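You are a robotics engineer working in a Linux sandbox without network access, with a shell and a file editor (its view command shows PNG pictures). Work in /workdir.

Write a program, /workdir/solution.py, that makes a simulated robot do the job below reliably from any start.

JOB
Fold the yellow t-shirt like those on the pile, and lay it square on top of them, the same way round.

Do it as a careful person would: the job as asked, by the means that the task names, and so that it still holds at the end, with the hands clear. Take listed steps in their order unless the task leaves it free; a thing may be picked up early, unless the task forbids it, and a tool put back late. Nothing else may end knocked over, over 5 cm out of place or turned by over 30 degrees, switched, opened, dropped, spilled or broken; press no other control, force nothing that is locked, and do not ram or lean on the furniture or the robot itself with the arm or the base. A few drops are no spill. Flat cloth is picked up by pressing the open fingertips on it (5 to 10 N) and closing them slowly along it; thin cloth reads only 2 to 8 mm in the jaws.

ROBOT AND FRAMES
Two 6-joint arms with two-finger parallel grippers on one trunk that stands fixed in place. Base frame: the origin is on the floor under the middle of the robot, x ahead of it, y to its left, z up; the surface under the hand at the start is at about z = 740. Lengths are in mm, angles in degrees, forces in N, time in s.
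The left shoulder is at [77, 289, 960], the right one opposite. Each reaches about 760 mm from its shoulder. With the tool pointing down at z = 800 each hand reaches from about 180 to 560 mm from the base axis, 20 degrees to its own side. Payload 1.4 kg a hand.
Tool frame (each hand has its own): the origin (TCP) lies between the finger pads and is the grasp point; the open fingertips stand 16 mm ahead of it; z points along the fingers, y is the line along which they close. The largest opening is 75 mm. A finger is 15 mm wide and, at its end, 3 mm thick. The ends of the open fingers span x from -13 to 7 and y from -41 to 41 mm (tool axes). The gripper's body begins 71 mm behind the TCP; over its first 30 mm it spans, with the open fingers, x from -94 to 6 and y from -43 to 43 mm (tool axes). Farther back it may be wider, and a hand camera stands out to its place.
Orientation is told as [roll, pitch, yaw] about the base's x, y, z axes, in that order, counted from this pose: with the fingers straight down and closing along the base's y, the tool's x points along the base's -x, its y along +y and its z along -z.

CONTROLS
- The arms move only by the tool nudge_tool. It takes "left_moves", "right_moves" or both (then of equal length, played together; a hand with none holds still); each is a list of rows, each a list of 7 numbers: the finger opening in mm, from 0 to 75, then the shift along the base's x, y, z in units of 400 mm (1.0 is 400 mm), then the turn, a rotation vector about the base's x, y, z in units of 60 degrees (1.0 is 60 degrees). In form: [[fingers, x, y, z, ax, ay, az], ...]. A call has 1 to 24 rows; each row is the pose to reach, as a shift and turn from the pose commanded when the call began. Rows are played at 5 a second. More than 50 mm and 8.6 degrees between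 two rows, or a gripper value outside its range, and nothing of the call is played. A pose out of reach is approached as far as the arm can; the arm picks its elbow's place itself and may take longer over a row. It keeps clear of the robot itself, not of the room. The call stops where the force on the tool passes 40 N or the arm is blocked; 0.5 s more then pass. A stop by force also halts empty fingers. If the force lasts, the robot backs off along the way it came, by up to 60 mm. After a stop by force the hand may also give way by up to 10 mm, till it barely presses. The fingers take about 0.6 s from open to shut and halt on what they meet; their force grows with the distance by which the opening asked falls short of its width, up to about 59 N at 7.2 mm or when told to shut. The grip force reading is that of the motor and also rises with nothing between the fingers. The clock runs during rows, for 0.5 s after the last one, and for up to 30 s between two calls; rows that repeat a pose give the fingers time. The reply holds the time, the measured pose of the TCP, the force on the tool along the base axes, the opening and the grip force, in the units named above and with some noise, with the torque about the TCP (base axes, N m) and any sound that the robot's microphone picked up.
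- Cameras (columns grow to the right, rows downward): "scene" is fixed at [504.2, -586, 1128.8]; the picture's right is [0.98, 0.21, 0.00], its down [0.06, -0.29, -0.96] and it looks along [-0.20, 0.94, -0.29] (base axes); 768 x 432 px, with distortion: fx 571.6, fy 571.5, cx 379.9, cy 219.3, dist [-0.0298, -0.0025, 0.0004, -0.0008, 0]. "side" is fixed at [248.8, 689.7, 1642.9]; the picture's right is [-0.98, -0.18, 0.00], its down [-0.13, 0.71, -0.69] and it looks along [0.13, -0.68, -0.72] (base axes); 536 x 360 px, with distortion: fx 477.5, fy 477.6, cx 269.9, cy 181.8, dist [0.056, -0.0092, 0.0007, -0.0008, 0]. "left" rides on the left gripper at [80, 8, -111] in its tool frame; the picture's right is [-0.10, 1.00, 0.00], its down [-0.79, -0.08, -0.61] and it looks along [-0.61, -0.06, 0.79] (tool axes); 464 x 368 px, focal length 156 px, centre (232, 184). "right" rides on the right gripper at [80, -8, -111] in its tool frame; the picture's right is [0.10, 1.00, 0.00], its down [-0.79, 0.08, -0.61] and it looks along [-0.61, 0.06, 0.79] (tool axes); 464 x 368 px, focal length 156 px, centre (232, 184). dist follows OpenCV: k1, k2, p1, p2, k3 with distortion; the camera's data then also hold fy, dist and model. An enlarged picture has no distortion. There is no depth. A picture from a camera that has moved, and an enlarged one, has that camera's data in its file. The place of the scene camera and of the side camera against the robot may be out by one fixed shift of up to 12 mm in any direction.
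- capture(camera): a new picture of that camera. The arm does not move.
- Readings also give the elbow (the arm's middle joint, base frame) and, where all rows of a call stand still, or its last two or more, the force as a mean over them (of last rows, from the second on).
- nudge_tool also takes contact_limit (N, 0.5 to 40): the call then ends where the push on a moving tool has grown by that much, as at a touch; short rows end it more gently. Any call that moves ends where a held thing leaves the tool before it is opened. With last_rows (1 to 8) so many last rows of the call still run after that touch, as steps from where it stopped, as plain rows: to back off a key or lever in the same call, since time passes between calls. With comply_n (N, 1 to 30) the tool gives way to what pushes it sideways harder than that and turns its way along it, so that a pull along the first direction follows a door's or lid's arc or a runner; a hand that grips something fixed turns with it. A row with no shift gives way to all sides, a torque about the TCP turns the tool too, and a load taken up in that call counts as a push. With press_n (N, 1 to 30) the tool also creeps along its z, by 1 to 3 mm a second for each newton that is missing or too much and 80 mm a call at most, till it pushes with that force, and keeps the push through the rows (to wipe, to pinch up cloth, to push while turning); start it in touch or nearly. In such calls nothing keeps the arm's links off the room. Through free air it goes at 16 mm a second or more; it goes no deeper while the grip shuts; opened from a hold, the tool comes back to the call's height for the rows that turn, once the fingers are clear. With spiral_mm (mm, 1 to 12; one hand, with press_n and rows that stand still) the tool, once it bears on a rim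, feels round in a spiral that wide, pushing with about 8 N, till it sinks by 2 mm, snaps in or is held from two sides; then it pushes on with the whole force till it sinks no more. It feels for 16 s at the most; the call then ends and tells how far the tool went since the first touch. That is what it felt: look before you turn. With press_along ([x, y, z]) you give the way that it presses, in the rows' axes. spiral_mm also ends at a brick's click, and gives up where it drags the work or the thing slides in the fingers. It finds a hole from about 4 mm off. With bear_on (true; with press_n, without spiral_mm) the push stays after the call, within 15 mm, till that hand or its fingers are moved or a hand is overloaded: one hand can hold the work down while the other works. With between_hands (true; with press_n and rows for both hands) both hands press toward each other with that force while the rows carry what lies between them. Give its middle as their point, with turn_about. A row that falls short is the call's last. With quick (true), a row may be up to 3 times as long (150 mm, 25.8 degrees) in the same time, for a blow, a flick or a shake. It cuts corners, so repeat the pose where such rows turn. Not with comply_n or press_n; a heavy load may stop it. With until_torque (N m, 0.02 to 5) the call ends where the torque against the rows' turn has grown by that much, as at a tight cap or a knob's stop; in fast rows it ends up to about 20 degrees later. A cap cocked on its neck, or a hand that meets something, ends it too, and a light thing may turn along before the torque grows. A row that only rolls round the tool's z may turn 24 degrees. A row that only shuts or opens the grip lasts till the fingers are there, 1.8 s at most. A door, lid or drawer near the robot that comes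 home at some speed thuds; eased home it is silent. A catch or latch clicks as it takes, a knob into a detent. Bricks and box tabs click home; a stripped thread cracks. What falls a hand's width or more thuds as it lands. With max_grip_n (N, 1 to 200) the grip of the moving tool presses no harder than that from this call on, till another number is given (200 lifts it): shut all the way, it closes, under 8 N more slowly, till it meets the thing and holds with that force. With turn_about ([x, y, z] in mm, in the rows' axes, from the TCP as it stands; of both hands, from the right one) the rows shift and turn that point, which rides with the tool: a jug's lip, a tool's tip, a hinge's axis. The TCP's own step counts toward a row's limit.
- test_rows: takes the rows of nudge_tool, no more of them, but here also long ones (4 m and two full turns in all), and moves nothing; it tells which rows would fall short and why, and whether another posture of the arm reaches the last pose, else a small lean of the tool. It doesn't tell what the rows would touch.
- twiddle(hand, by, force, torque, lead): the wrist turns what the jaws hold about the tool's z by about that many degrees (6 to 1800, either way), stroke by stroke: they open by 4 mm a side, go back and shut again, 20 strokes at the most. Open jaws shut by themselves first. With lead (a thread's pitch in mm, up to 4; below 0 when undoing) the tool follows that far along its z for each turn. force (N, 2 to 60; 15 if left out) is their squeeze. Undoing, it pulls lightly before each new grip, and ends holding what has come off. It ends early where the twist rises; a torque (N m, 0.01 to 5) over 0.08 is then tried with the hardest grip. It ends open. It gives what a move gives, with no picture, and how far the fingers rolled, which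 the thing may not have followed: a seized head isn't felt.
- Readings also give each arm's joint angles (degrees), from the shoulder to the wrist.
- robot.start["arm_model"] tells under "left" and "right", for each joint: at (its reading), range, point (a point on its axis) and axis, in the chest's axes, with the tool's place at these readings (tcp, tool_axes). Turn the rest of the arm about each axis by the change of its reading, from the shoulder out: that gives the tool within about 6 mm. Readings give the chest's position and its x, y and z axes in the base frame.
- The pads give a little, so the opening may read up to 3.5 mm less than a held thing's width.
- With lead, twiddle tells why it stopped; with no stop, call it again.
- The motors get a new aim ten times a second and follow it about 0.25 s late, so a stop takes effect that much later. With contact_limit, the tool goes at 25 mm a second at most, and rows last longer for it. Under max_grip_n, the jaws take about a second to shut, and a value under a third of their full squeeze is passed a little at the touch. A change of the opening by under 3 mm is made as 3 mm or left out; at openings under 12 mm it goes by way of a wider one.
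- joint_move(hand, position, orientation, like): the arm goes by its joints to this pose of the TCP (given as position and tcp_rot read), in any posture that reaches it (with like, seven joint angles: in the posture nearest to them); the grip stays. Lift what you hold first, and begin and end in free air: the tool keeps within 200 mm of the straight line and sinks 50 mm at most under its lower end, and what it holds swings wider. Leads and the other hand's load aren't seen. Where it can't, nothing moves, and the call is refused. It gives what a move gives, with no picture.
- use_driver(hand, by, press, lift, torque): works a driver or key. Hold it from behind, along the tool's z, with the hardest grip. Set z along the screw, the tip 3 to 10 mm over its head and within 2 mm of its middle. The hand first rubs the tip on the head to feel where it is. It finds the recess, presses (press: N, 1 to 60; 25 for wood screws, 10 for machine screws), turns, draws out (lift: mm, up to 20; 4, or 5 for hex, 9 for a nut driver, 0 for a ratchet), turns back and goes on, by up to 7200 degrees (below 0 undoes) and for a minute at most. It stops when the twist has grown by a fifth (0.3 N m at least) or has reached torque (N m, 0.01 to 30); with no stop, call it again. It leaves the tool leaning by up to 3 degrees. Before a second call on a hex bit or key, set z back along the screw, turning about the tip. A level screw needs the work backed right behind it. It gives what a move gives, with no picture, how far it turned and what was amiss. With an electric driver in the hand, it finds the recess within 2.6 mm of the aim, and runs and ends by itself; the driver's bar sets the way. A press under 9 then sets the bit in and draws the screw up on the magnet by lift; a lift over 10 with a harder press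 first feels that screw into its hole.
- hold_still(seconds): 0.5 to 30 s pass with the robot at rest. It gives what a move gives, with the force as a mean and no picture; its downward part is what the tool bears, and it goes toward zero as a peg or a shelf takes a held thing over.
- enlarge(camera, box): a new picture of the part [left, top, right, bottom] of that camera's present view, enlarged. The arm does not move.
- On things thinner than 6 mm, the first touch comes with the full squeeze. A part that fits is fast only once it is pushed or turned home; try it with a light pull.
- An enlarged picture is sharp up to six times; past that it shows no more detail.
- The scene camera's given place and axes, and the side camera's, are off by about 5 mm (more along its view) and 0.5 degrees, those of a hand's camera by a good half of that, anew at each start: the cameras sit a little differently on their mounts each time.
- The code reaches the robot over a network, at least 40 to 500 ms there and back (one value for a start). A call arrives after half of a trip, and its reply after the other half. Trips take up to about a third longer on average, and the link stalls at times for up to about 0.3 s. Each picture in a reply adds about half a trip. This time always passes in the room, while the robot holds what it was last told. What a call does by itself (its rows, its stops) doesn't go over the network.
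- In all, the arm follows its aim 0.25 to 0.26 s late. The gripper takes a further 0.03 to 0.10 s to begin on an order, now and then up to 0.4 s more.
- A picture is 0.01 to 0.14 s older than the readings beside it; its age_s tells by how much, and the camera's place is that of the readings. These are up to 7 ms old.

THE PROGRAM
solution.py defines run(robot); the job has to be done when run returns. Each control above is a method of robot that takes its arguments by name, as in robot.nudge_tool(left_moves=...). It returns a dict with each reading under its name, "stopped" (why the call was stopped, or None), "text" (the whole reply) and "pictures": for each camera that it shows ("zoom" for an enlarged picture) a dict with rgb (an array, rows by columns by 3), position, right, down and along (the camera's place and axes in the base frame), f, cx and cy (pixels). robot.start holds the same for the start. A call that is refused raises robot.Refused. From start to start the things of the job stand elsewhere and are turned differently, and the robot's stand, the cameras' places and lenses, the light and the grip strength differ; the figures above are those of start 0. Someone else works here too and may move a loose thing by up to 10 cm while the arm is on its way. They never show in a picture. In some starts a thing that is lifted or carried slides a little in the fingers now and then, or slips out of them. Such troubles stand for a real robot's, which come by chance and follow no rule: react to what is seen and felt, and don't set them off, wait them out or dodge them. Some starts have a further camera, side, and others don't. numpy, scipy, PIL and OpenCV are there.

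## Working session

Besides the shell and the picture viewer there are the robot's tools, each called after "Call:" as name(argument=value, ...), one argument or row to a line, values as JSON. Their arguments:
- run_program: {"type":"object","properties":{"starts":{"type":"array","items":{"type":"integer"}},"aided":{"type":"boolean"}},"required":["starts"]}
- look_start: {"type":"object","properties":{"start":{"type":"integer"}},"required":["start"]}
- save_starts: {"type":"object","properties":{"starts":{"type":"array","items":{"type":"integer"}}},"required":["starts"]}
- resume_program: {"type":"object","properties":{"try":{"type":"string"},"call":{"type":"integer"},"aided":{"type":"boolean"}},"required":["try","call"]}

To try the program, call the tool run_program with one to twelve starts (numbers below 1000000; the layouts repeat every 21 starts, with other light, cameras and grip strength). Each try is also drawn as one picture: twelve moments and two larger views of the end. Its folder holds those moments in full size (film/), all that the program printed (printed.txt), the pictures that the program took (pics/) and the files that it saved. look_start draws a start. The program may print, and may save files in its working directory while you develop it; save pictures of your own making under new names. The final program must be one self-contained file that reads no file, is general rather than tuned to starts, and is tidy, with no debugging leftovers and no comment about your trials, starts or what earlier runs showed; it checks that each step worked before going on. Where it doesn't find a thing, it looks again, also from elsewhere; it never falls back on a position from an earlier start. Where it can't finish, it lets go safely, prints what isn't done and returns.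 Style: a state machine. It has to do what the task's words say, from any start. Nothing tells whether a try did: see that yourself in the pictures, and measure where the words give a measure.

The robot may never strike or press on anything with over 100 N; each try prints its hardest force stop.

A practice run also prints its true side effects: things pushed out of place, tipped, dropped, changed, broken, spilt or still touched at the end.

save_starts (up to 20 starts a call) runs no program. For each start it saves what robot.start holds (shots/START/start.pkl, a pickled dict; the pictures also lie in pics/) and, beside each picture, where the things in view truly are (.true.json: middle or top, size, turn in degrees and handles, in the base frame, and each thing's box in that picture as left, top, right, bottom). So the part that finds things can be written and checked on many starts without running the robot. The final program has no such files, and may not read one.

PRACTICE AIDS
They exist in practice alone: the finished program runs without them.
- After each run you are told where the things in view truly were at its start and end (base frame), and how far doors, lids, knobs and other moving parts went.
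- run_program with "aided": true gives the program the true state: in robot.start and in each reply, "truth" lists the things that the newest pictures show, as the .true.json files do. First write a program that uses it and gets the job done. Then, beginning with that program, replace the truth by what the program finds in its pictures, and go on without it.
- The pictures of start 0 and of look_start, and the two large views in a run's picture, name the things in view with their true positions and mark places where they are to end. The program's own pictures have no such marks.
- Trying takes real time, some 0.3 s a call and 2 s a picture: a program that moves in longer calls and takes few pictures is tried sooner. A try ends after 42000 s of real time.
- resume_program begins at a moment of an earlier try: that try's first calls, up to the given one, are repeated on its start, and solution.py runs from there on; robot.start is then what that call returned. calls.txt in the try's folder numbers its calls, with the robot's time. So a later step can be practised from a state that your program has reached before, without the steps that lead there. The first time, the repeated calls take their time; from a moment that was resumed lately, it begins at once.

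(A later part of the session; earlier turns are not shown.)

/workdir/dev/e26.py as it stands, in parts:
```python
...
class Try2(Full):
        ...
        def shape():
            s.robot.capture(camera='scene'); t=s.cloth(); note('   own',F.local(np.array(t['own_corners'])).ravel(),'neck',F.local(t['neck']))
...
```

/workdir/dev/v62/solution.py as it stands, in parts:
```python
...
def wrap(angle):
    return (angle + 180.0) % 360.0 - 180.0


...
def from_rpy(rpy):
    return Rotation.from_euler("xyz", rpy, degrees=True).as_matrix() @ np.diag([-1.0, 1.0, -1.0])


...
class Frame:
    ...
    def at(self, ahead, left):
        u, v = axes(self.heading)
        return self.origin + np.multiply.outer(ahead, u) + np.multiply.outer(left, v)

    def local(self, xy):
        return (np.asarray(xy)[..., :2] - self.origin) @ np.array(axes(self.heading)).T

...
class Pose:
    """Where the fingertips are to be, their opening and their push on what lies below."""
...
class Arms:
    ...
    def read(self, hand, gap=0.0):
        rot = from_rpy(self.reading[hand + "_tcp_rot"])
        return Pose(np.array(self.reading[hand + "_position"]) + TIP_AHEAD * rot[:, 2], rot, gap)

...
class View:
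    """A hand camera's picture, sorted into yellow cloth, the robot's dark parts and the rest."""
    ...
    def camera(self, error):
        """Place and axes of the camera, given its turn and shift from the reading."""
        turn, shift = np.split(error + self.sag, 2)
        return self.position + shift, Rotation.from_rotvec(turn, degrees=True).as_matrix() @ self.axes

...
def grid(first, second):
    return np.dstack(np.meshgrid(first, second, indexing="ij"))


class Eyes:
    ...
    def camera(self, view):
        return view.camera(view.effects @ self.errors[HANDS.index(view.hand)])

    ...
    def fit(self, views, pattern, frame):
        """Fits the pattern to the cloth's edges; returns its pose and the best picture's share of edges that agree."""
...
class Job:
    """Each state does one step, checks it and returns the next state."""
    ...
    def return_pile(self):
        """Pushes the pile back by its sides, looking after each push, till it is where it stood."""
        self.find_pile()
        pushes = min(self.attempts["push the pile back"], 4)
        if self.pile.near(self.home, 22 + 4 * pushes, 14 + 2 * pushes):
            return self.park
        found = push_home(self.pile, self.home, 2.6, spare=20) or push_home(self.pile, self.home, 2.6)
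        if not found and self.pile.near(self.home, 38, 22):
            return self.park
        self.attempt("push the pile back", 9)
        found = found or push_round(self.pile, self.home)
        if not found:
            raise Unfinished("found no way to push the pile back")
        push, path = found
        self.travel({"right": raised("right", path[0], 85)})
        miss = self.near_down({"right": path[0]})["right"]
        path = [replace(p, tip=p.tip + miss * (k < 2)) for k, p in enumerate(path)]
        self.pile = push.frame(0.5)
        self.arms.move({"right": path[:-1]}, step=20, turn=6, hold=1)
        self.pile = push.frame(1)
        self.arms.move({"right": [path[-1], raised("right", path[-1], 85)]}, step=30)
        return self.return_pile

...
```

View /workdir/dev/t.png

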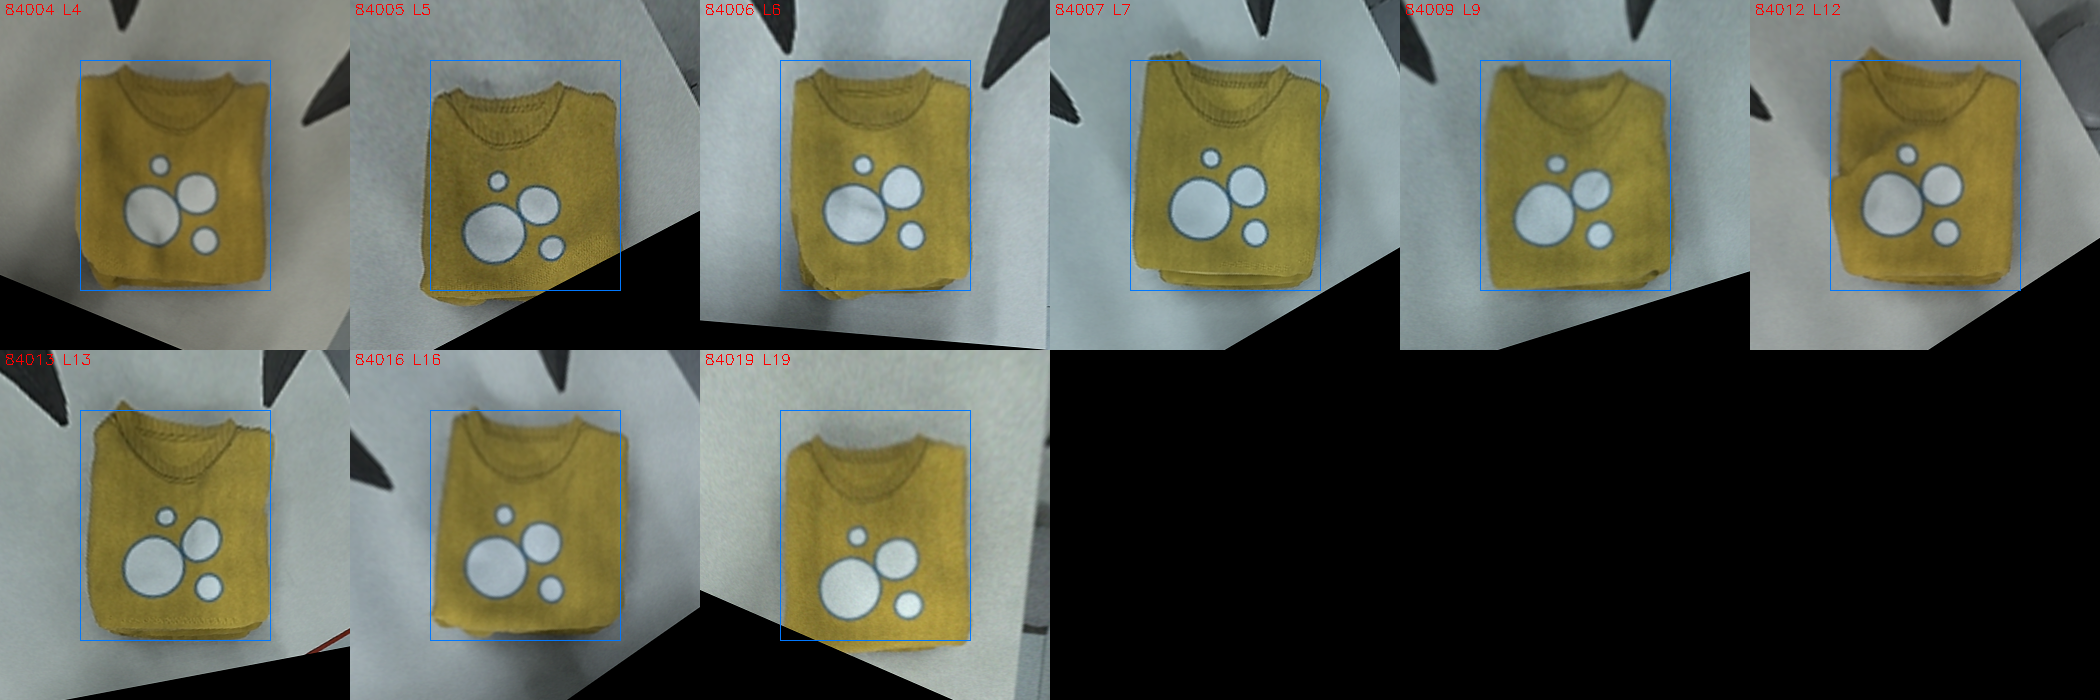

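View /workdir/runs/063_start84012/film.png

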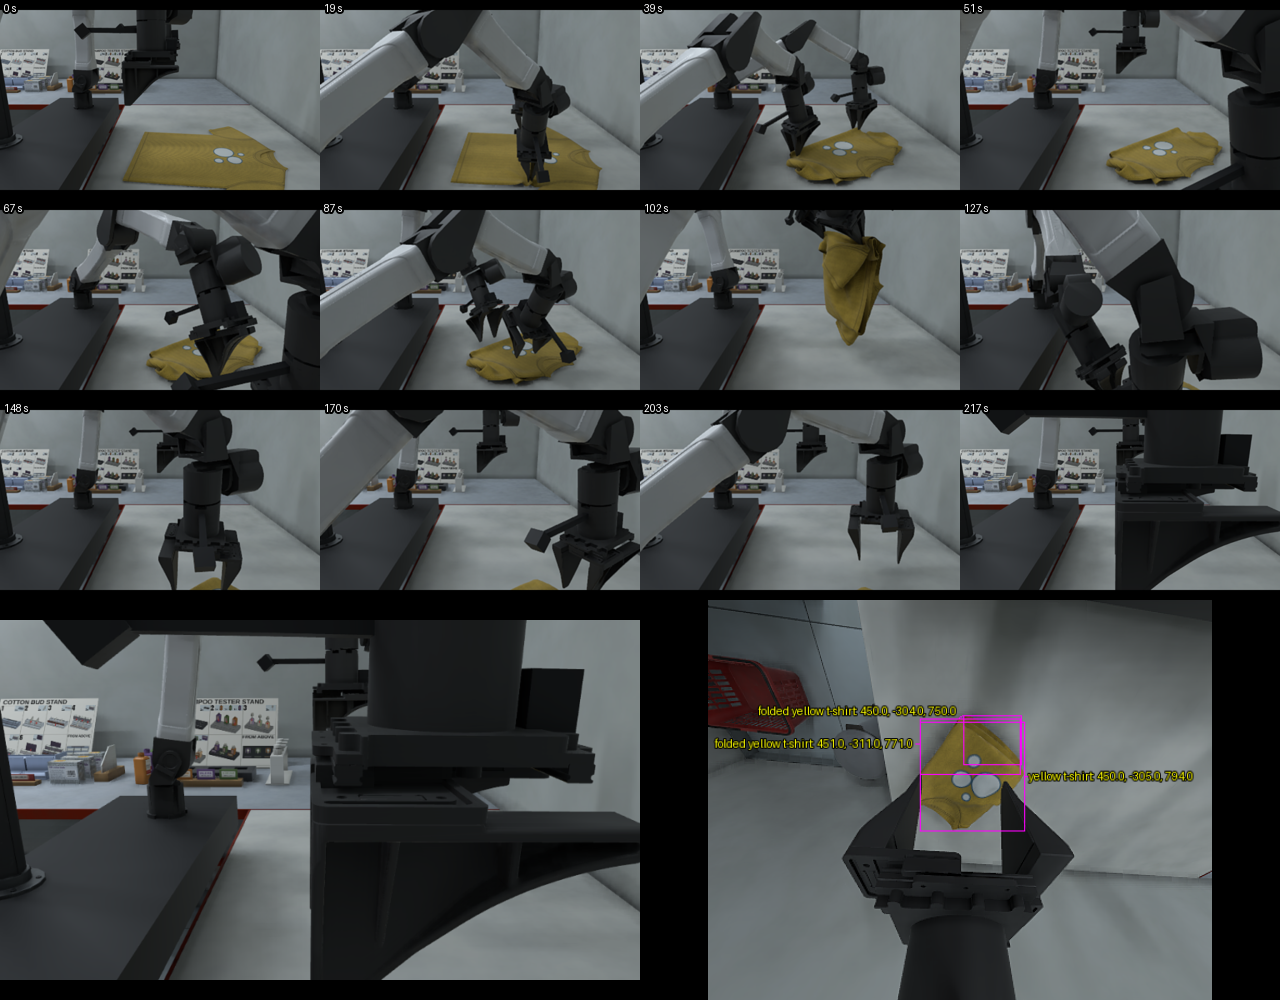

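View /workdir/runs/063_start84005/film.png

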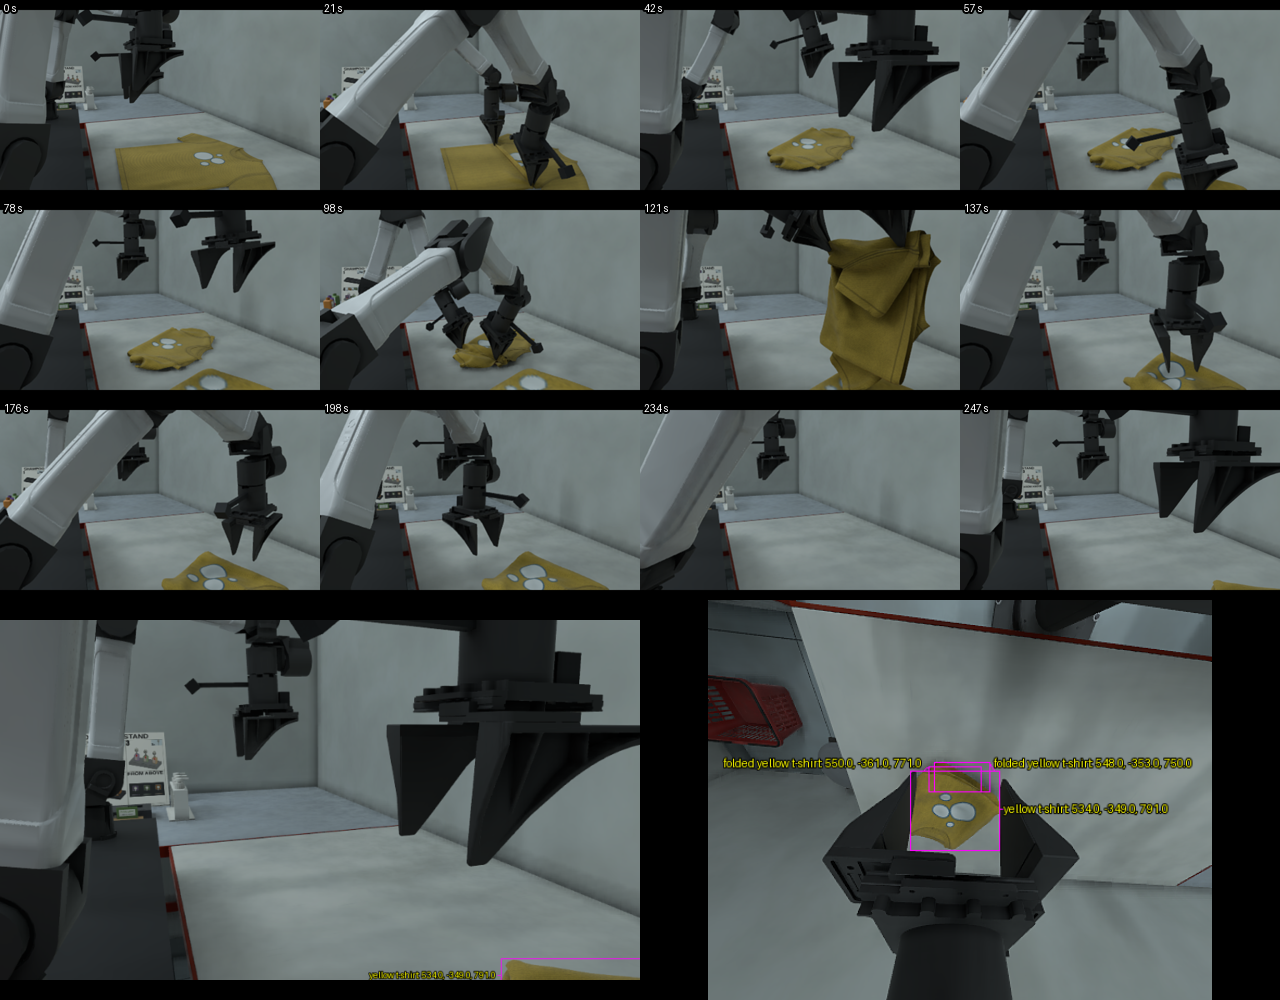

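View /workdir/runs/063_start84006/film.png

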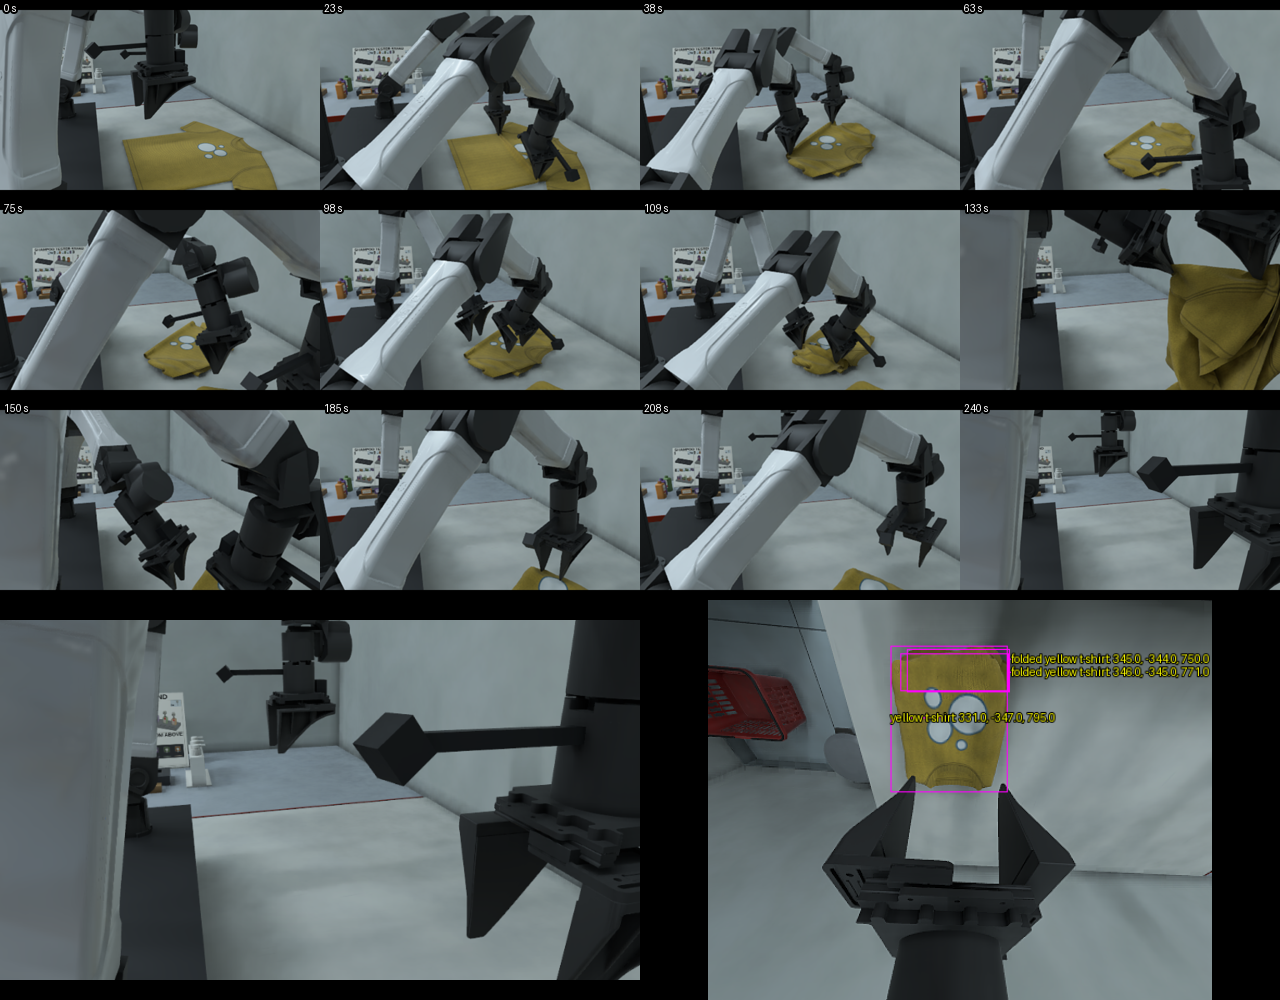

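```bash
cd /workdir && cut -c1-150 runs/063_start84006/calls.txt; ls runs/063_start84006/film runs/063_start84006/pics; ls dev
```

```text
1 2.8 s nudge_tool
2 3.1 s capture
3 3.7 s capture
4 12.3 s nudge_tool
5 12.6 s capture
6 13.2 s capture
7 15.6 s nudge_tool
8 17.5 s nudge_tool
9 23.4 s nudge_tool
10 24.7 s nudge_tool
11 28.0 s nudge_tool
12 32.5 s nudge_tool
13 38.4 s nudge_tool
14 39.7 s nudge_tool
15 41.5 s nudge_tool
16 46.5 s nudge_tool
17 46.9 s capture
18 50.3 s nudge_tool
19 50.7 s capture
20 54.2 s nudge_tool
21 54.5 s capture
22 56.5 s nudge_tool
23 58.4 s nudge_tool
24 63.4 s nudge_tool
25 65.0 s nudge_tool
26 69.0 s nudge_tool
27 69.3 s capture
28 74.6 s nudge_tool
29 75.0 s capture
30 77.0 s nudge_tool
31 78.9 s nudge_tool
32 81.4 s nudge_tool
33 82.9 s nudge_tool
34 87.2 s nudge_tool
35 87.6 s capture
36 91.0 s nudge_tool
37 91.4 s capture
38 97.9 s nudge_tool
39 98.3 s capture
40 98.8 s capture
41 101.4 s nudge_tool
42 103.5 s nudge_tool
43 109.3 s nudge_tool
44 110.6 s nudge_tool
45 115.5 s nudge_tool
46 119.5 s nudge_tool
47 124.5 s nudge_tool
48 128.4 s nudge_tool
49 132.6 s nudge_tool
50 137.4 s nudge_tool
51 142.0 s nudge_tool
52 147.9 s nudge_tool
53 149.7 s nudge_tool
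54 154.5 s nudge_tool
55 161.9 s nudge_tool
56 167.7 s nudge_tool
57 173.4 s nudge_tool
58 179.1 s nudge_tool
59 184.7 s nudge_tool
60 190.5 s nudge_tool
61 196.2 s nudge_tool
62 197.3 s nudge_tool
63 200.1 s nudge_tool
64 200.5 s capture
65 203.8 s nudge_tool
66 204.3 s capture
67 207.9 s nudge_tool
68 209.8 s nudge_tool
69 212.1 s nudge_tool
70 213.1 s nudge_tool
71 214.8 s nudge_tool
72 217.8 s nudge_tool
73 218.2 s capture
74 222.3 s nudge_tool
75 224.3 s nudge_tool
76 229.4 s nudge_tool
77 231.1 s nudge_tool
78 236.5 s nudge_tool
79 236.9 s capture
80 240.2 s nudge_tool
runs/063_start84006/film:
00_0s.png
01_23s.png
02_38s.png
03_63s.png
04_75s.png
05_98s.png
06_109s.png
07_133s.png
08_150s.png
09_185s.png
10_208s.png
11_240s.png

runs/063_start84006/pics:
000_left.json
000_left.png
000_right.json
000_right.png
000_scene.json
000_scene.png
000_side.json
000_side.png
002_left.json
002_left.png
003_right.json
003_right.png
006_left.json
006_left.png
007_right.json
007_right.png
023_left.json
023_left.png
025_right.json
025_right.png
028_right.json
028_right.png
036_right.json
036_right.png
039_right.json
039_right.png
047_right.json
047_right.png
049_left.json
049_left.png
052_left.json
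052_left.png
053_right.json
053_right.png
088_right.json
088_right.png
090_right.json
090_right.png
098_right.json
098_right.png
106_right.json
106_right.png
a7.py
a7b.py
a7c.py
cal.py
cal2.py
cal3.py
cal4.py
cal5.py
cc.py
core.py
cr.py
dbg.py
dp.py
e1.py
e10.py
e11.py
e12.py
e13.py
e14.py
e15.py
e16.py
e17.py
e18.py
e19.py
e2.py
e20.py
e21.py
e22.py
e23.py
e24.py
e25.py
e26.py
e3.py
e4.py
e5.py
e6.py
e7.py
e8.py
e9.py
ed.py
ex.py
fake.py
fin.py
fk.py
fs.py
geo.py
hs.py
hv.py
insp.py
jc.py
jc2.py
jc3.py
jc4.py
jc5.py
jc6.py
jc7.py
job.py
kin.py
lg.sh
lib0.py
m_right.png
m_scene.png
m_side.png
mc.py
mid.py
mk.sh
mkstate.py
mm.py
mo.py
mont.py
ol.py
pl.py
pl2.py
plan.py
pm.py
pp.py
pp2.py
pt.py
pv.py
r1.py
r2.py
r3.py
rp.py
rp2.py
rv.py
rw.py
s1.py
s2.py
s3.py
s4.py
see.py
see0.py
seq.py
sm.py
st.py
sub.py
summ.py
sv.py
t.png
t2.png
tl.py
truth_036.txt
truth_045.txt
truth_062.txt
truth_063.txt
v14
v16
v19
v22
v25
v28
v33
v36
v45
v62
vt.py
vt1.py
vt2.py
vt3.py
vt4.py
vt5.py
vt6.py
vt7.py
vt8.py
vt9.py
vv.py
```

```bash
cd /workdir && cat dev/rp2.py; echo ------; cat dev/dbg.py; echo ------; cat dev/e18.py; echo ------; cat dev/mk.sh; cat dev/sub.py; ls runs | sed 's/_start.*//' | uniq -c | tr '\n' ' '; nproc; ls runs/063_start84012/pics | grep png | tr '\n' ' '
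```

```text
"""replay: list the pushes of a run with their outcome"""
import sys,glob,json,re,pickle,types,os,cv2,numpy as np
np.set_printoptions(suppress=True,linewidth=200)
run=sys.argv[1]; only=sys.argv[2:]
st=pickle.load(open('/workdir/shots/0/start.pkl','rb'))
for d in sorted(glob.glob(f'/workdir/runs/{run}_start*'),key=lambda s:int(s.split('start')[-1])):
    n=int(d.split('start')[-1])
    if only and str(n) not in only: continue
    m=types.ModuleType('m'); sys.modules['m']=m; exec(open(d+'/solution.py').read(),m.__dict__)
    def cam(p): return np.array(p['position']),np.column_stack([p['right'],p['down'],p['along']])
    MOUNT={}
    for h in m.HANDS:
        R=m.from_rpy(st[h+'_tcp_rot']); c,A=cam(st['pictures'][h]); MOUNT[h]=R.T@(c-np.array(st[h+'_position'])),R.T@A
    def load(f):
        p=json.load(open(f[:-3]+'json')); p['rgb']=cv2.imread(f)[:,:,::-1]; return p
    Q={h:sorted(glob.glob(f'{d}/pics/*_{h}.png')) for h in m.HANDS}
    class R:
        Refused=KeyError; start=st
    last=[None]
    def wrapf(f):
        def g(*a,**k):
            r=f(*a,**k)
            if r: last[0]=r
            return r
        return g
    m.push_home=wrapf(m.push_home); m.push_round=wrapf(m.push_round)
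    S={}
    class J(m.Job):
        def view(s,h,reply=None):
            p=load(Q[h].pop(0)); c,A=cam(p); u,_,v=np.linalg.svd(A@MOUNT[h][1].T); Rt=u@v
            V=m.View(h,p,m.Pose(c-Rt@MOUNT[h][0]+16*Rt[:,2],Rt,0)); V.rgb=p['rgb']; s.last=V; return V
        def look(s,*hs): return [s.view(h) for h in hs]
        def find_pile(s):
            v=m.Job.find_pile(s)
            if last[0]:
                push,path=last[0]; last[0]=None; e=push.frame(1)
                rd=s.arms.corrected('right',path[1],-1)
                print('   push dir %3.0f chord %3.0f turn %3.0f'%(push.direction,push.chord,push.turn),'tip',path[1].tip.round(),'read z %.0f'%rd.tip[2],'q',m.joints_for('right',path[1].tip,path[1].rot).round(),'lean %.0f'%np.degrees(np.arccos(-path[1].rot[2,2])),'| moved %.0f of %.0f, turned %.0f'%(np.linalg.norm(s.pile.origin-push.start.origin),push.chord,m.wrap(s.pile.heading-push.start.heading)),flush=True)
            return v
        def fold_onto_pile(s):
            print(n,'halved',s.halved.origin.round(),round(s.halved.heading),'pile',s.pile.origin.round(),round(s.pile.heading),'off L',s.eyes.errors[0,:6].round(1),'R',s.eyes.errors[1,:6].round(1))
            pickle.dump(dict(halved=(s.halved.origin,s.halved.heading),pile=(s.pile.origin,s.pile.heading),home=s.home and (s.home.origin,s.home.heading),errors=s.eyes.errors,certainty=s.eyes.certainty),open(d+'/fold.pkl','wb'))
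            return m.Job.fold_onto_pile(s)
        travel=press=let_go=carry=lambda *a,**k:None
        pinch=lambda *a:True; spread=lambda s:72.; near_down=lambda s,g:{h:np.zeros(3) for h in g}
    j=J(R); j.arms.move=lambda *a,**k:None
    try: j.run()
    except IndexError: print('OUT OF PICTURES')
------
import time,pickle,traceback
np.set_printoptions(precision=0,suppress=True,linewidth=170)
T0=[time.time()]
def note(*a):
    with open('log.txt','a') as f: print(*a,file=f)
PILES=np.array([(457,-405),(476,-457),(332,-359),(376,-317),(360,-301),(550,-377),(316,-347),(428,-309),(451,-327),(427,-303),(432,-445),(538,-248),(451,-305),(383,-449),(449,-394),(482,-487),(342,-310),(463,-368),(407,-446),(473,-472),(442,-390)])
def layout(robot):
    ts=sorted([t for t in robot.start.get('truth',[]) if t['name'].startswith('folded')],key=lambda t:t['centre'][2])
    return int(np.argmin(np.linalg.norm(PILES-ts[0]['centre'][:2],axis=1))) if ts else 0
def fs(F): return 'None' if F is None else '(%.0f %.0f %.0f)'%(*F.origin,F.heading)
def rel(F,T): return '(%.0f %.0f %.0f)'%(*T.local(F.origin),wrap(F.heading-T.heading))
class Spy:
    def __init__(s,robot): s.r=robot; s.start=robot.start; s.Refused=robot.Refused; s.truth=robot.start.get('truth',[]); s.n=0; s.pics=0
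    def __getattr__(s,k):
        def call(**kw):
            r=getattr(s.r,k)(**kw); s.n+=1
            if k=='capture' and 'truth' in r: s.truth=r['truth']
            if k=='nudge_tool' and (r['stopped'] or 'out of reach' in r['text']): note('STOP',s.n,[l[:400] for l in r['text'].split('\n') if not l.startswith(('left_','right_','chest','time','truth'))],*[(h,r[h+'_position'],r[h+'_ft_force'],r[h+'_joint angles']) for h in HANDS if h+'_moves' in kw],len(list(kw.values())[0]))
            return r
        return call
class Debug(Job):
    def log(s,tag,hands=HANDS):
        A=s.arms; t=time.time(); L=A.reading
        note(f'- {tag} #{s.robot.n} t={L["time"]} w{t-T0[0]:.0f}',*[f"| {h[0]} {A.tip(h)} e{A.tip(h)-A.pose[h].tip} F{np.array(L.get(h+'_mean force',L[h+'_ft_force']))} g{A.opening(h)}" for h in hands]); T0[0]=t
    def slabs(s,F):
        ts=sorted([t for t in s.robot.truth if t['name'].startswith('folded')],key=lambda t:t['centre'][2])
        return [Frame(np.array(t['centre'][:2]),F.heading+wrap(2*((t['yaw']+180)%180-90-F.heading))/2) for t in ts]
    def cloth(s):
        ts=[t for t in s.robot.truth if t['name']=='yellow t-shirt']; return ts[-1] if ts else None
    def locate(s,pattern,views,guess=None,covered=None):
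        fit,search=s.eyes.fit,s.eyes.search; got=[]
        s.eyes.fit=lambda *a:(got.append(fit(*a)),got[-1])[1]; s.eyes.search=lambda *a:(got.append(search(*a)),got[-1])[1]
        F=Job.locate(s,pattern,views,guess,covered); s.eyes.fit,s.eyes.search=fit,search
        out=[f'see {pattern.name} #{s.robot.n}',fs(F),' '.join('%.2f'%g[1] for g in got)]
        if F and guess: out+=['moved',rel(F,guess)]
        t=s.cloth()
        if F and pattern in (PILE,STACK): out+=['true',*[rel(T,F) for T in s.slabs(F)]]
        if F and t and pattern in (FLAT,HALVED): out+=['corners',F.local(np.array(t['own_corners'])).ravel(),'neck',F.local(t['neck']),'top',t['top_z']]
        if pattern is FLAT: out+=[np.array2string(s.eyes.errors[:,3:6].ravel(),precision=1)]
        note(*out); return F
    def press(s,goals,push): Job.press(s,goals,push); s.log('pressed',goals)
    def let_go(s,hands,gap): s.log('opening',hands); Job.let_go(s,hands,gap)
    def pinch(s,goals,least): r=Job.pinch(s,goals,least); s.log('pinched',goals); return r
    def recover(s,state,trouble):
        note('TROUBLE',state.__name__,repr(trouble)[:160],[f'{f.name}:{f.lineno}' for f in traceback.extract_tb(trouble.__traceback__)]); return Job.recover(s,state,trouble)
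    def go(s):
        try: s.run()
        except Exception as e: note('FAILED',repr(e),[f'{f.name}:{f.lineno}' for f in traceback.extract_tb(e.__traceback__)])
    def plan_view(s,view,F,name,z=60):
        cells=grid(np.arange(175,-175,-1.),np.arange(175,-175,-1.)); pos,turn=s.eyes.camera(view)
        loc=(np.dstack([F.at(cells[...,0],cells[...,1]),np.full(cells.shape[:2],TABLE+z)])-pos)@turn
        o=cv2.remap(view.rgb,(view.centre+view.focal*loc[...,:2]/loc[...,2:]).astype(np.float32),None,cv2.INTER_CUBIC)[:,:,::-1]
        o=np.clip(o*1.2,0,255).astype(np.uint8).copy()
        for T in s.slabs(F)[-1:] or [F]: cv2.polylines(o,[(175-F.local(T.at(*PILE_CORNERS.T)))[:,::-1].round().astype(np.int32)],True,(255,120,0),1)
        cv2.imwrite(name+'.png',o)
    def view(s,hand,reply):
        v=Job.view(s,hand,reply); v.rgb=np.asarray(reply['pictures'][hand]['rgb'],np.uint8); return v
def _named(n):
    def f(s): note('==',n); return getattr(Job,n)(s)
    f.__name__=n; return f
for _n in ('survey','grip_shirt','halve','check_halved','draw_pile','grip_halved','fold_onto_pile','smooth','inspect','return_pile','park'): setattr(Debug,_n,_named(_n))
def _logged(f):
    def g(*a,**k):
        t=time.time(); r=f(*a,**k); p=r and r[0]
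        if p and a[2:3]!=(1.8,): note('push',f.__name__,f'{p.direction:.0f}/{p.chord:.0f}/{p.turn:.0f}','%.1fs'%(time.time()-t))
        return r
    return g
push_home,push_round=_logged(push_home),_logged(push_round)
def keep(s,name):
    d={k:v for k,v in s.__dict__.items() if k not in ('robot','arms','eyes')}
    pickle.dump((s.robot.n,{k:(('F',v.origin,v.heading) if isinstance(v,Frame) else v) for k,v in d.items() if k!='trail'},s.eyes.errors,s.eyes.certainty,[{h:tuple(p.__dict__.values()) for h,p in q.items()} for q in (s.arms.pose,s.arms.sent)],s.arms.lead,s.robot.truth),open(name+'.pkl','wb')); note('KEEP',name,s.robot.n)
def restore(s,f):
    s.robot.n,d,s.eyes.errors,s.eyes.certainty,ps,s.arms.lead,s.robot.truth=pickle.load(open(f,'rb'))
    s.__dict__.update({k:(Frame(*v[1:]) if isinstance(v,tuple) and v[0]=='F' else v) for k,v in d.items()})
    s.arms.pose,s.arms.sent=[{h:Pose(*p) for h,p in q.items()} for q in ps]; s.arms.offsets=dict(zip(HANDS,s.eyes.errors[:,:6]))
------
class Try(Debug):
    def grip_halved(s):
        keep(s,"halved"); return Debug.grip_halved(s)
    def carry(s,stations,step):
        Debug.carry(s,stations,step)
        if len(stations)==3 and not s.attempts['hang'] and s.halved: s.attempts['hang']=1; s.stage('a')
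    def stage(s,name):
        s.robot.capture(camera='scene'); t=s.cloth(); T=s.slabs(s.pile)[-1:] or [s.pile]; T=T[0]
        P=lambda p:np.r_[T.local(np.array(p)),p[2]-782]; oc=t['own_corners']
        note('ST',name,'L',P(s.arms.tip('left')),'R',P(s.arms.tip('right')),'hemL',P(oc[0]),'slvL',P(oc[3]),'neck',P(t['neck']),'c',P(t['centre']),'hemR',P(oc[1]),'slvR',P(oc[2]))
    def measure(s,tag,name,v,pile,seen):
        t=s.cloth(); T=s.slabs(pile)[-1]; R,a=s.eyes.fit(v,PRINT,seen); s.plan_view(v[0],pile,name)
        note(tag,'pile err',rel(pile,T),'stack',rel(seen,T),'print',rel(R,T),'%.2f'%a,'over %.0f'%s.eyes.overhang(v[0],pile),'own',T.local(np.array(t['own_corners'])).ravel(),'cor',T.local(np.array(t['corners'])).ravel(),'neck',T.local(t['neck']),'c',T.local(t['centre']),t['centre'][2],'top',t['top_z'],'open',t['lies_open'])
    def smooth(s):
        p=s.pile; v=Debug.find_pile(s); s.measure('RAW','raw',v,p,s.pile); s.pile=p; keep(s,'raw'); return Debug.smooth(s)
    smooth.__name__='smooth'
    def find_pile(s):
        before=s.pile; v=Debug.find_pile(s); s.last=v
        if s.laid and not s.attempts['seen']: s.attempts['seen']=1; s.measure('ON','fold',v,before,s.pile); l=s.__dict__.pop('last'); keep(s,'laid'); s.last=l
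        if not s.laid: del s.last
        return v
    def park(s):
        if s.laid:
            s.measure('OFF','end',s.last,s.pile,s.pile); note('END',*[rel(T,s.home) for T in s.slabs(s.pile)])
        return Debug.park(s)
def run(robot):
    note(layout(robot)); J=Try(Spy(robot)); J.go(); J.log('end')
------
#!/bin/sh
cat "$@" > /workdir/solution.py; python3 -m py_compile /workdir/solution.py; date
def sub(p,*prs):
    p='/workdir/dev/'+p; s=open(p).read()
    for a,b in zip(prs[::2],prs[1::2]):
        assert a in s,a
        s=s.replace(a,b)
    open(p,'w').write(s)
      1 002       1 004       1 005       4 006       6 007      12 008      12 009      12 010      12 011       6 012       5 013      12 014      12 015       8 016       8 017       6 018      10 019      10 020      10 021      10 022       8 023      10 024       4 025       4 026      10 027       5 028      12 029       1 030       1 031       1 032      12 033       1 034      12 035      12 036       1 037       1 038       1 039       1 040       1 041       1 042       1 043       1 044      12 045       1 046       1 047       1 048       1 049       1 050       1 051       1 052       1 053       1 054       1 055       1 056       1 057       1 058       1 059       1 060       1 061      12 062       9 063 2
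000_left.png 000_right.png 000_scene.png 000_side.png 002_left.png 003_right.png 006_left.png 007_right.png 023_left.png 025_right.png 028_right.png 035_right.png 038_right.png 046_right.png 048_left.png 051_left.png 052_right.png 086_right.png 088_right.png 095_right.png 103_right.png 
```

```bash
cd /workdir && export OMP_NUM_THREADS=1 OPENBLAS_NUM_THREADS=1 && cat > dev/rp3.py <<'E'
"""replay: plan views of every located thing from the halved shirt on; rp3.py RUN starts"""
import sys,glob,json,pickle,types,cv2,numpy as np
np.set_printoptions(suppress=True,linewidth=200)
run=sys.argv[1]; only=sys.argv[2:]
st=pickle.load(open('/workdir/shots/0/start.pkl','rb')); rows=[]
for d in sorted(glob.glob(f'/workdir/runs/{run}_start*'),key=lambda s:int(s.split('start')[-1])):
    n=int(d.split('start')[-1])
    if only and str(n) not in only: continue
    m=types.ModuleType('m'); sys.modules['m']=m; exec(open(d+'/solution.py').read(),m.__dict__)
    def cam(p): return np.array(p['position']),np.column_stack([p['right'],p['down'],p['along']])
    MOUNT={}
    for h in m.HANDS:
        R=m.from_rpy(st[h+'_tcp_rot']); c,A=cam(st['pictures'][h]); MOUNT[h]=R.T@(c-np.array(st[h+'_position'])),R.T@A
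    def load(f):
        p=json.load(open(f[:-3]+'json')); p['rgb']=cv2.imread(f)[:,:,::-1]; return p
    Q={h:sorted(glob.glob(f'{d}/pics/*_{h}.png')) for h in m.HANDS}
    class R:
        Refused=KeyError; start=st
    tiles=[]; out=[]
    def plan(s,V,F,z,txt):
        cells=m.grid(np.arange(175,-175,-1.),np.arange(175,-175,-1.)); pos,turn=s.eyes.camera(V)
        loc=(np.dstack([F.at(cells[...,0],cells[...,1]),np.full(cells.shape[:2],740.+z)])-pos)@turn
        o=cv2.remap(np.ascontiguousarray(V.rgb),(V.centre+V.focal*loc[...,:2]/loc[...,2:]).astype(np.float32),None,cv2.INTER_CUBIC)[:,:,::-1]
        o=np.clip(o*1.2,0,255).astype(np.uint8).copy(); cv2.polylines(o,[(175-m.PILE_CORNERS)[:,::-1].round().astype(np.int32)],True,(255,120,0),1)
        cv2.putText(o,f'{n} {txt}',(4,14),0,0.5,(0,0,255)); tiles.append(o)
    def rel(F,T): return '(%.0f %.0f %.0f)'%(*T.local(F.origin),m.wrap(F.heading-T.heading))
    class J(m.Job):
        def view(s,h,reply=None):
            p=load(Q[h].pop(0)); c,A=cam(p); u,_,v=np.linalg.svd(A@MOUNT[h][1].T); Rt=u@v
            V=m.View(h,p,m.Pose(c-Rt@MOUNT[h][0]+16*Rt[:,2],Rt,0)); V.rgb=p['rgb']; s.last=V; return V
        def look(s,*hs): return [s.view(h) for h in hs]
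        def find_halved(s):
            v=m.Job.find_halved(s); s.hv=v[0]; return v
        def fold_onto_pile(s):
            plan(s,s.hv,s.halved,12,'halved'); out.append('halved '+rel(s.halved,m.HALVING_PLACE)+' pile '+rel(s.pile,m.FOLDING_PLACE)); return m.Job.fold_onto_pile(s)
        def find_pile(s):
            b=s.pile; v=m.Job.find_pile(s)
            if s.laid and not s.attempts['seen']:
                s.attempts['seen']=1; plan(s,v[0],b,60,'laid'); P,a=s.eyes.fit(v,m.PRINT,s.pile); out.append('stack '+rel(s.pile,b)+' print '+rel(P,b))
            elif s.laid and s.attempts['push the pile back']: plan(s,v[0],s.pile,60,'pushed')
            return v
        travel=press=let_go=carry=lambda *a,**k:None
        pinch=lambda *a:True; spread=lambda s:72.; near_down=lambda s,g:{h:np.zeros(3) for h in g}
    j=J(R); j.arms.move=lambda *a,**k:None
    try: j.run()
    except IndexError: print('OUT OF PICTURES')
    print(n,*out,flush=True); cv2.imwrite(d+'/halved.png',tiles[0]); cv2.imwrite(d+'/laid.png',tiles[1])
    rows.append(np.hstack((tiles+[tiles[0]*0]*5)[:5]))
cv2.imwrite('/workdir/dev/t.png',np.vstack(rows))
E
(python3 dev/rp2.py 063 > dev/p63.txt &) ; python3 dev/rp3.py 063 84005 84006 84012 84019; sleep 60; cat dev/p63.txt
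```

```text
84005 halved (98 -2 2) pile (13 -5 4) stack (-5 -9 4) print (-2 10 6)
84006 halved (103 -0 0) pile (6 -12 7) stack (5 -4 1) print (13 5 1)
84012 halved (104 -4 -1) pile (7 -7 8) stack (8 0 -1) print (11 6 -5)
84019 halved (101 -4 1) pile (11 -10 5) stack (-1 -6 -0) print (-3 8 2)
84004 halved [494. 166.] -51 pile [ 432. -195.] -66 off L [-0.   0.1  0.1  3.6  1.  -0.9] R [ 0.  -0.   0.  -1.  -1.2 -1.2]
   push dir 180 chord  80 turn  24 tip [ 506. -300.  751.] read z 753 q [ -4.  53.  77.  48.  -4. -63.] lean 4 | moved 77 of 80, turned 20
   push dir 270 chord 161 turn  76 tip [444. -37. 751.] read z 754 q [35. 61. 61. 54.  1.  8.] lean 4 | moved 159 of 161, turned 77
84005 halved [487. 164.] -50 pile [ 443. -203.] -66 off L [-0.1 -0.1 -0.1 -1.1  0.7  0.9] R [ 0.2 -0.   0.1  3.6 -0.6  3.3]
   push dir   0 chord 140 turn   8 tip [370. -97. 751.] read z 753 q [ 38.  37. 106.  36.   4.  80.] lean 4 | moved 140 of 140, turned 7
   push dir 315 chord 100 turn  32 tip [ 510. -203.  751.] read z 756 q [16. 56. 71. 52.  4. 65.] lean 4 | moved 110 of 100, turned 10
   push dir  90 chord 100 turn  16 tip [ 420. -513.  751.] read z 755 q [ -35.   44.   94.   43.   -4. -100.] lean 4 | moved 97 of 100, turned 19
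84006 halved [492. 162.] -52 pile [ 434. -199.] -63 off L [ 0.1  0.1 -0.   0.7 -0.8  2.8] R [ 0.1 -0.1 -0.1 -2.9 -0.1  2.2]
   push dir 270 chord 160 turn  64 tip [ 506. -128.  751.] read z 754 q [21. 65. 53. 58.  0.  7.] lean 4 | moved 15 of 160, turned 3
   push dir 270 chord 140 turn  64 tip [ 489. -133.  751.] read z 753 q [22. 60. 63. 53.  1.  9.] lean 4 | moved 157 of 140, turned 63
84007 halved [487. 166.] -51 pile [ 436. -199.] -62 off L [-0.1 -0.1 -0.1 -1.3 -0.7  0.4] R [-0.2 -0.1 -0.  -1.9  1.5  0.1]
   push dir 315 chord 102 turn  35 tip [464. -94. 751.] read z 753 q [30. 56. 70. 51.  3. 41.] lean 4 | moved 106 of 102, turned 35
84009 halved [491. 170.] -50 pile [ 433. -192.] -66 off L [-0.1 -0.1 -0.   2.1  1.3  0.1] R [-0.3 -0.   0.  -1.1  1.5  0.4]
   push dir 180 chord  70 turn   0 tip [ 486. -308.  751.] read z 751 q [ -5.  49.  84.  45.  -3. -59.] lean 4 | moved 63 of 70, turned 1
   push dir 315 chord 161 turn  58 tip [426. -27. 751.] read z 754 q [39. 58. 67. 52.  2. 33.] lean 4 | moved 168 of 161, turned 51
84012 halved [488. 159.] -53 pile [ 438. -198.] -62 off L [-0.1  0.1 -0.1 -2.1  0.8 -0.5] R [-0.2 -0.2 -0.  -0.2  1.7 -0.9]
   push dir   0 chord  20 turn   8 tip [ 357. -113.  751.] read z 751 q [ 37.  34. 112.  33.   4.  79.] lean 4 | moved 33 of 20, turned 2
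   push dir 315 chord  78 turn  28 tip [ 477. -119.  751.] read z 754 q [26. 56. 70. 51.  3. 47.] lean 4 | moved 76 of 78, turned 29
84013 halved [490. 168.] -50 pile [ 439. -206.] -69 off L [-0.3 -0.3 -0.1  0.1  1.  -4.4] R [-0.2  0.1  0.1 -0.2  1.4 -1.7]
   push dir 315 chord 220 turn  32 tip [ 478. -102.  751.] read z 755 q [28. 59. 65. 53.  2. 36.] lean 4 | moved 217 of 220, turned 34
   push dir 270 chord  24 turn   8 tip [ 433. -327.  751.] read z 752 q [ -0.  40. 102.  36.   3.  53.] lean 4 | moved 25 of 24, turned 5
84016 halved [491. 158.] -51 pile [ 435. -202.] -67 off L [-0.1  0.1  0.   2.2 -1.2 -1.3] R [-0.1 -0.1 -0.  -0.5  1.4  1.5]
   push dir 315 chord  40 turn   8 tip [462. -92. 751.] read z 754 q [30. 56. 70. 51.  2. 38.] lean 4 | moved 113 of 40, turned 45
   push dir 270 chord  26 turn -10 tip [ 425. -209.  751.] read z 751 q [ 18.  40. 100.  37.   3.  50.] lean 4 | moved 32 of 26, turned -11
84019 halved [488. 161.] -51 pile [ 438. -202.] -65 off L [-0.1 -0.1 -0.1  0.9 -2.7 -1.4] R [-0.1  0.   0.  -1.9 -0.3 -1.9]
   push dir 315 chord 200 turn  48 tip [459. -83. 751.] read z 753 q [31. 57. 69. 51.  2. 38.] lean 4 | moved 209 of 200, turned 37
   push dir  90 chord 100 turn  48 tip [ 399. -513.  751.] read z 750 q [-37.  42.  97.  40.  -4. -82.] lean 4 | moved 105 of 100, turned 54
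   push dir 270 chord 171 turn -15 tip [ 387. -207.  751.] read z 748 q [ 21.  31. 117.  32.   4.  94.] lean 4 | moved 164 of 171, turned -17
```

View /workdir/dev/t.png

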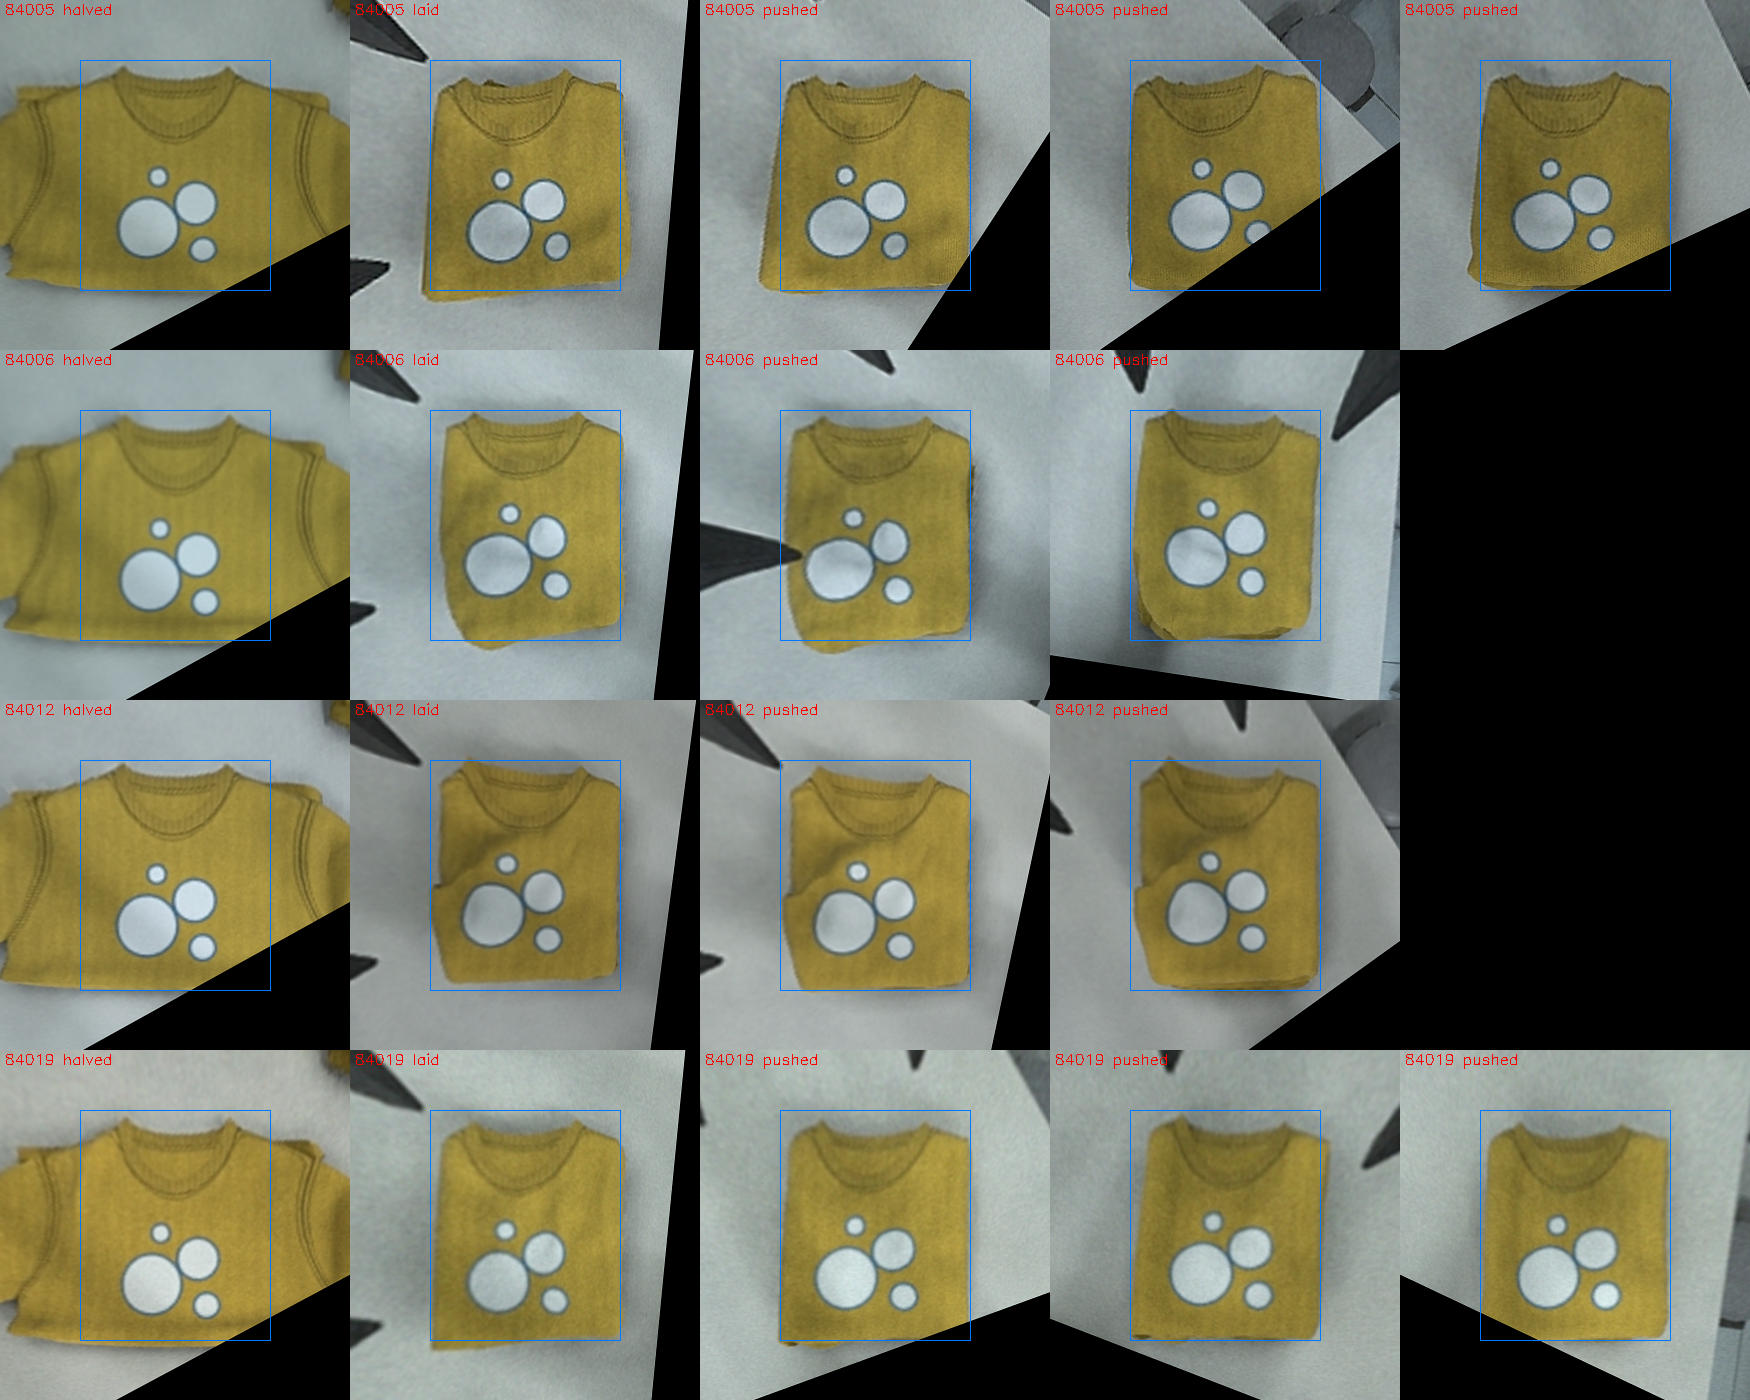

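```bash
cd /workdir && cat > dev/e27.py <<'E'
def run(robot):
    print(robot.start['text'][:2500])
    for c in ('right','scene','side'):
        try: robot.capture(camera=c)
        except Exception as e: print(e)
E
cp dev/e27.py solution.py
```

```text
(no output)
```

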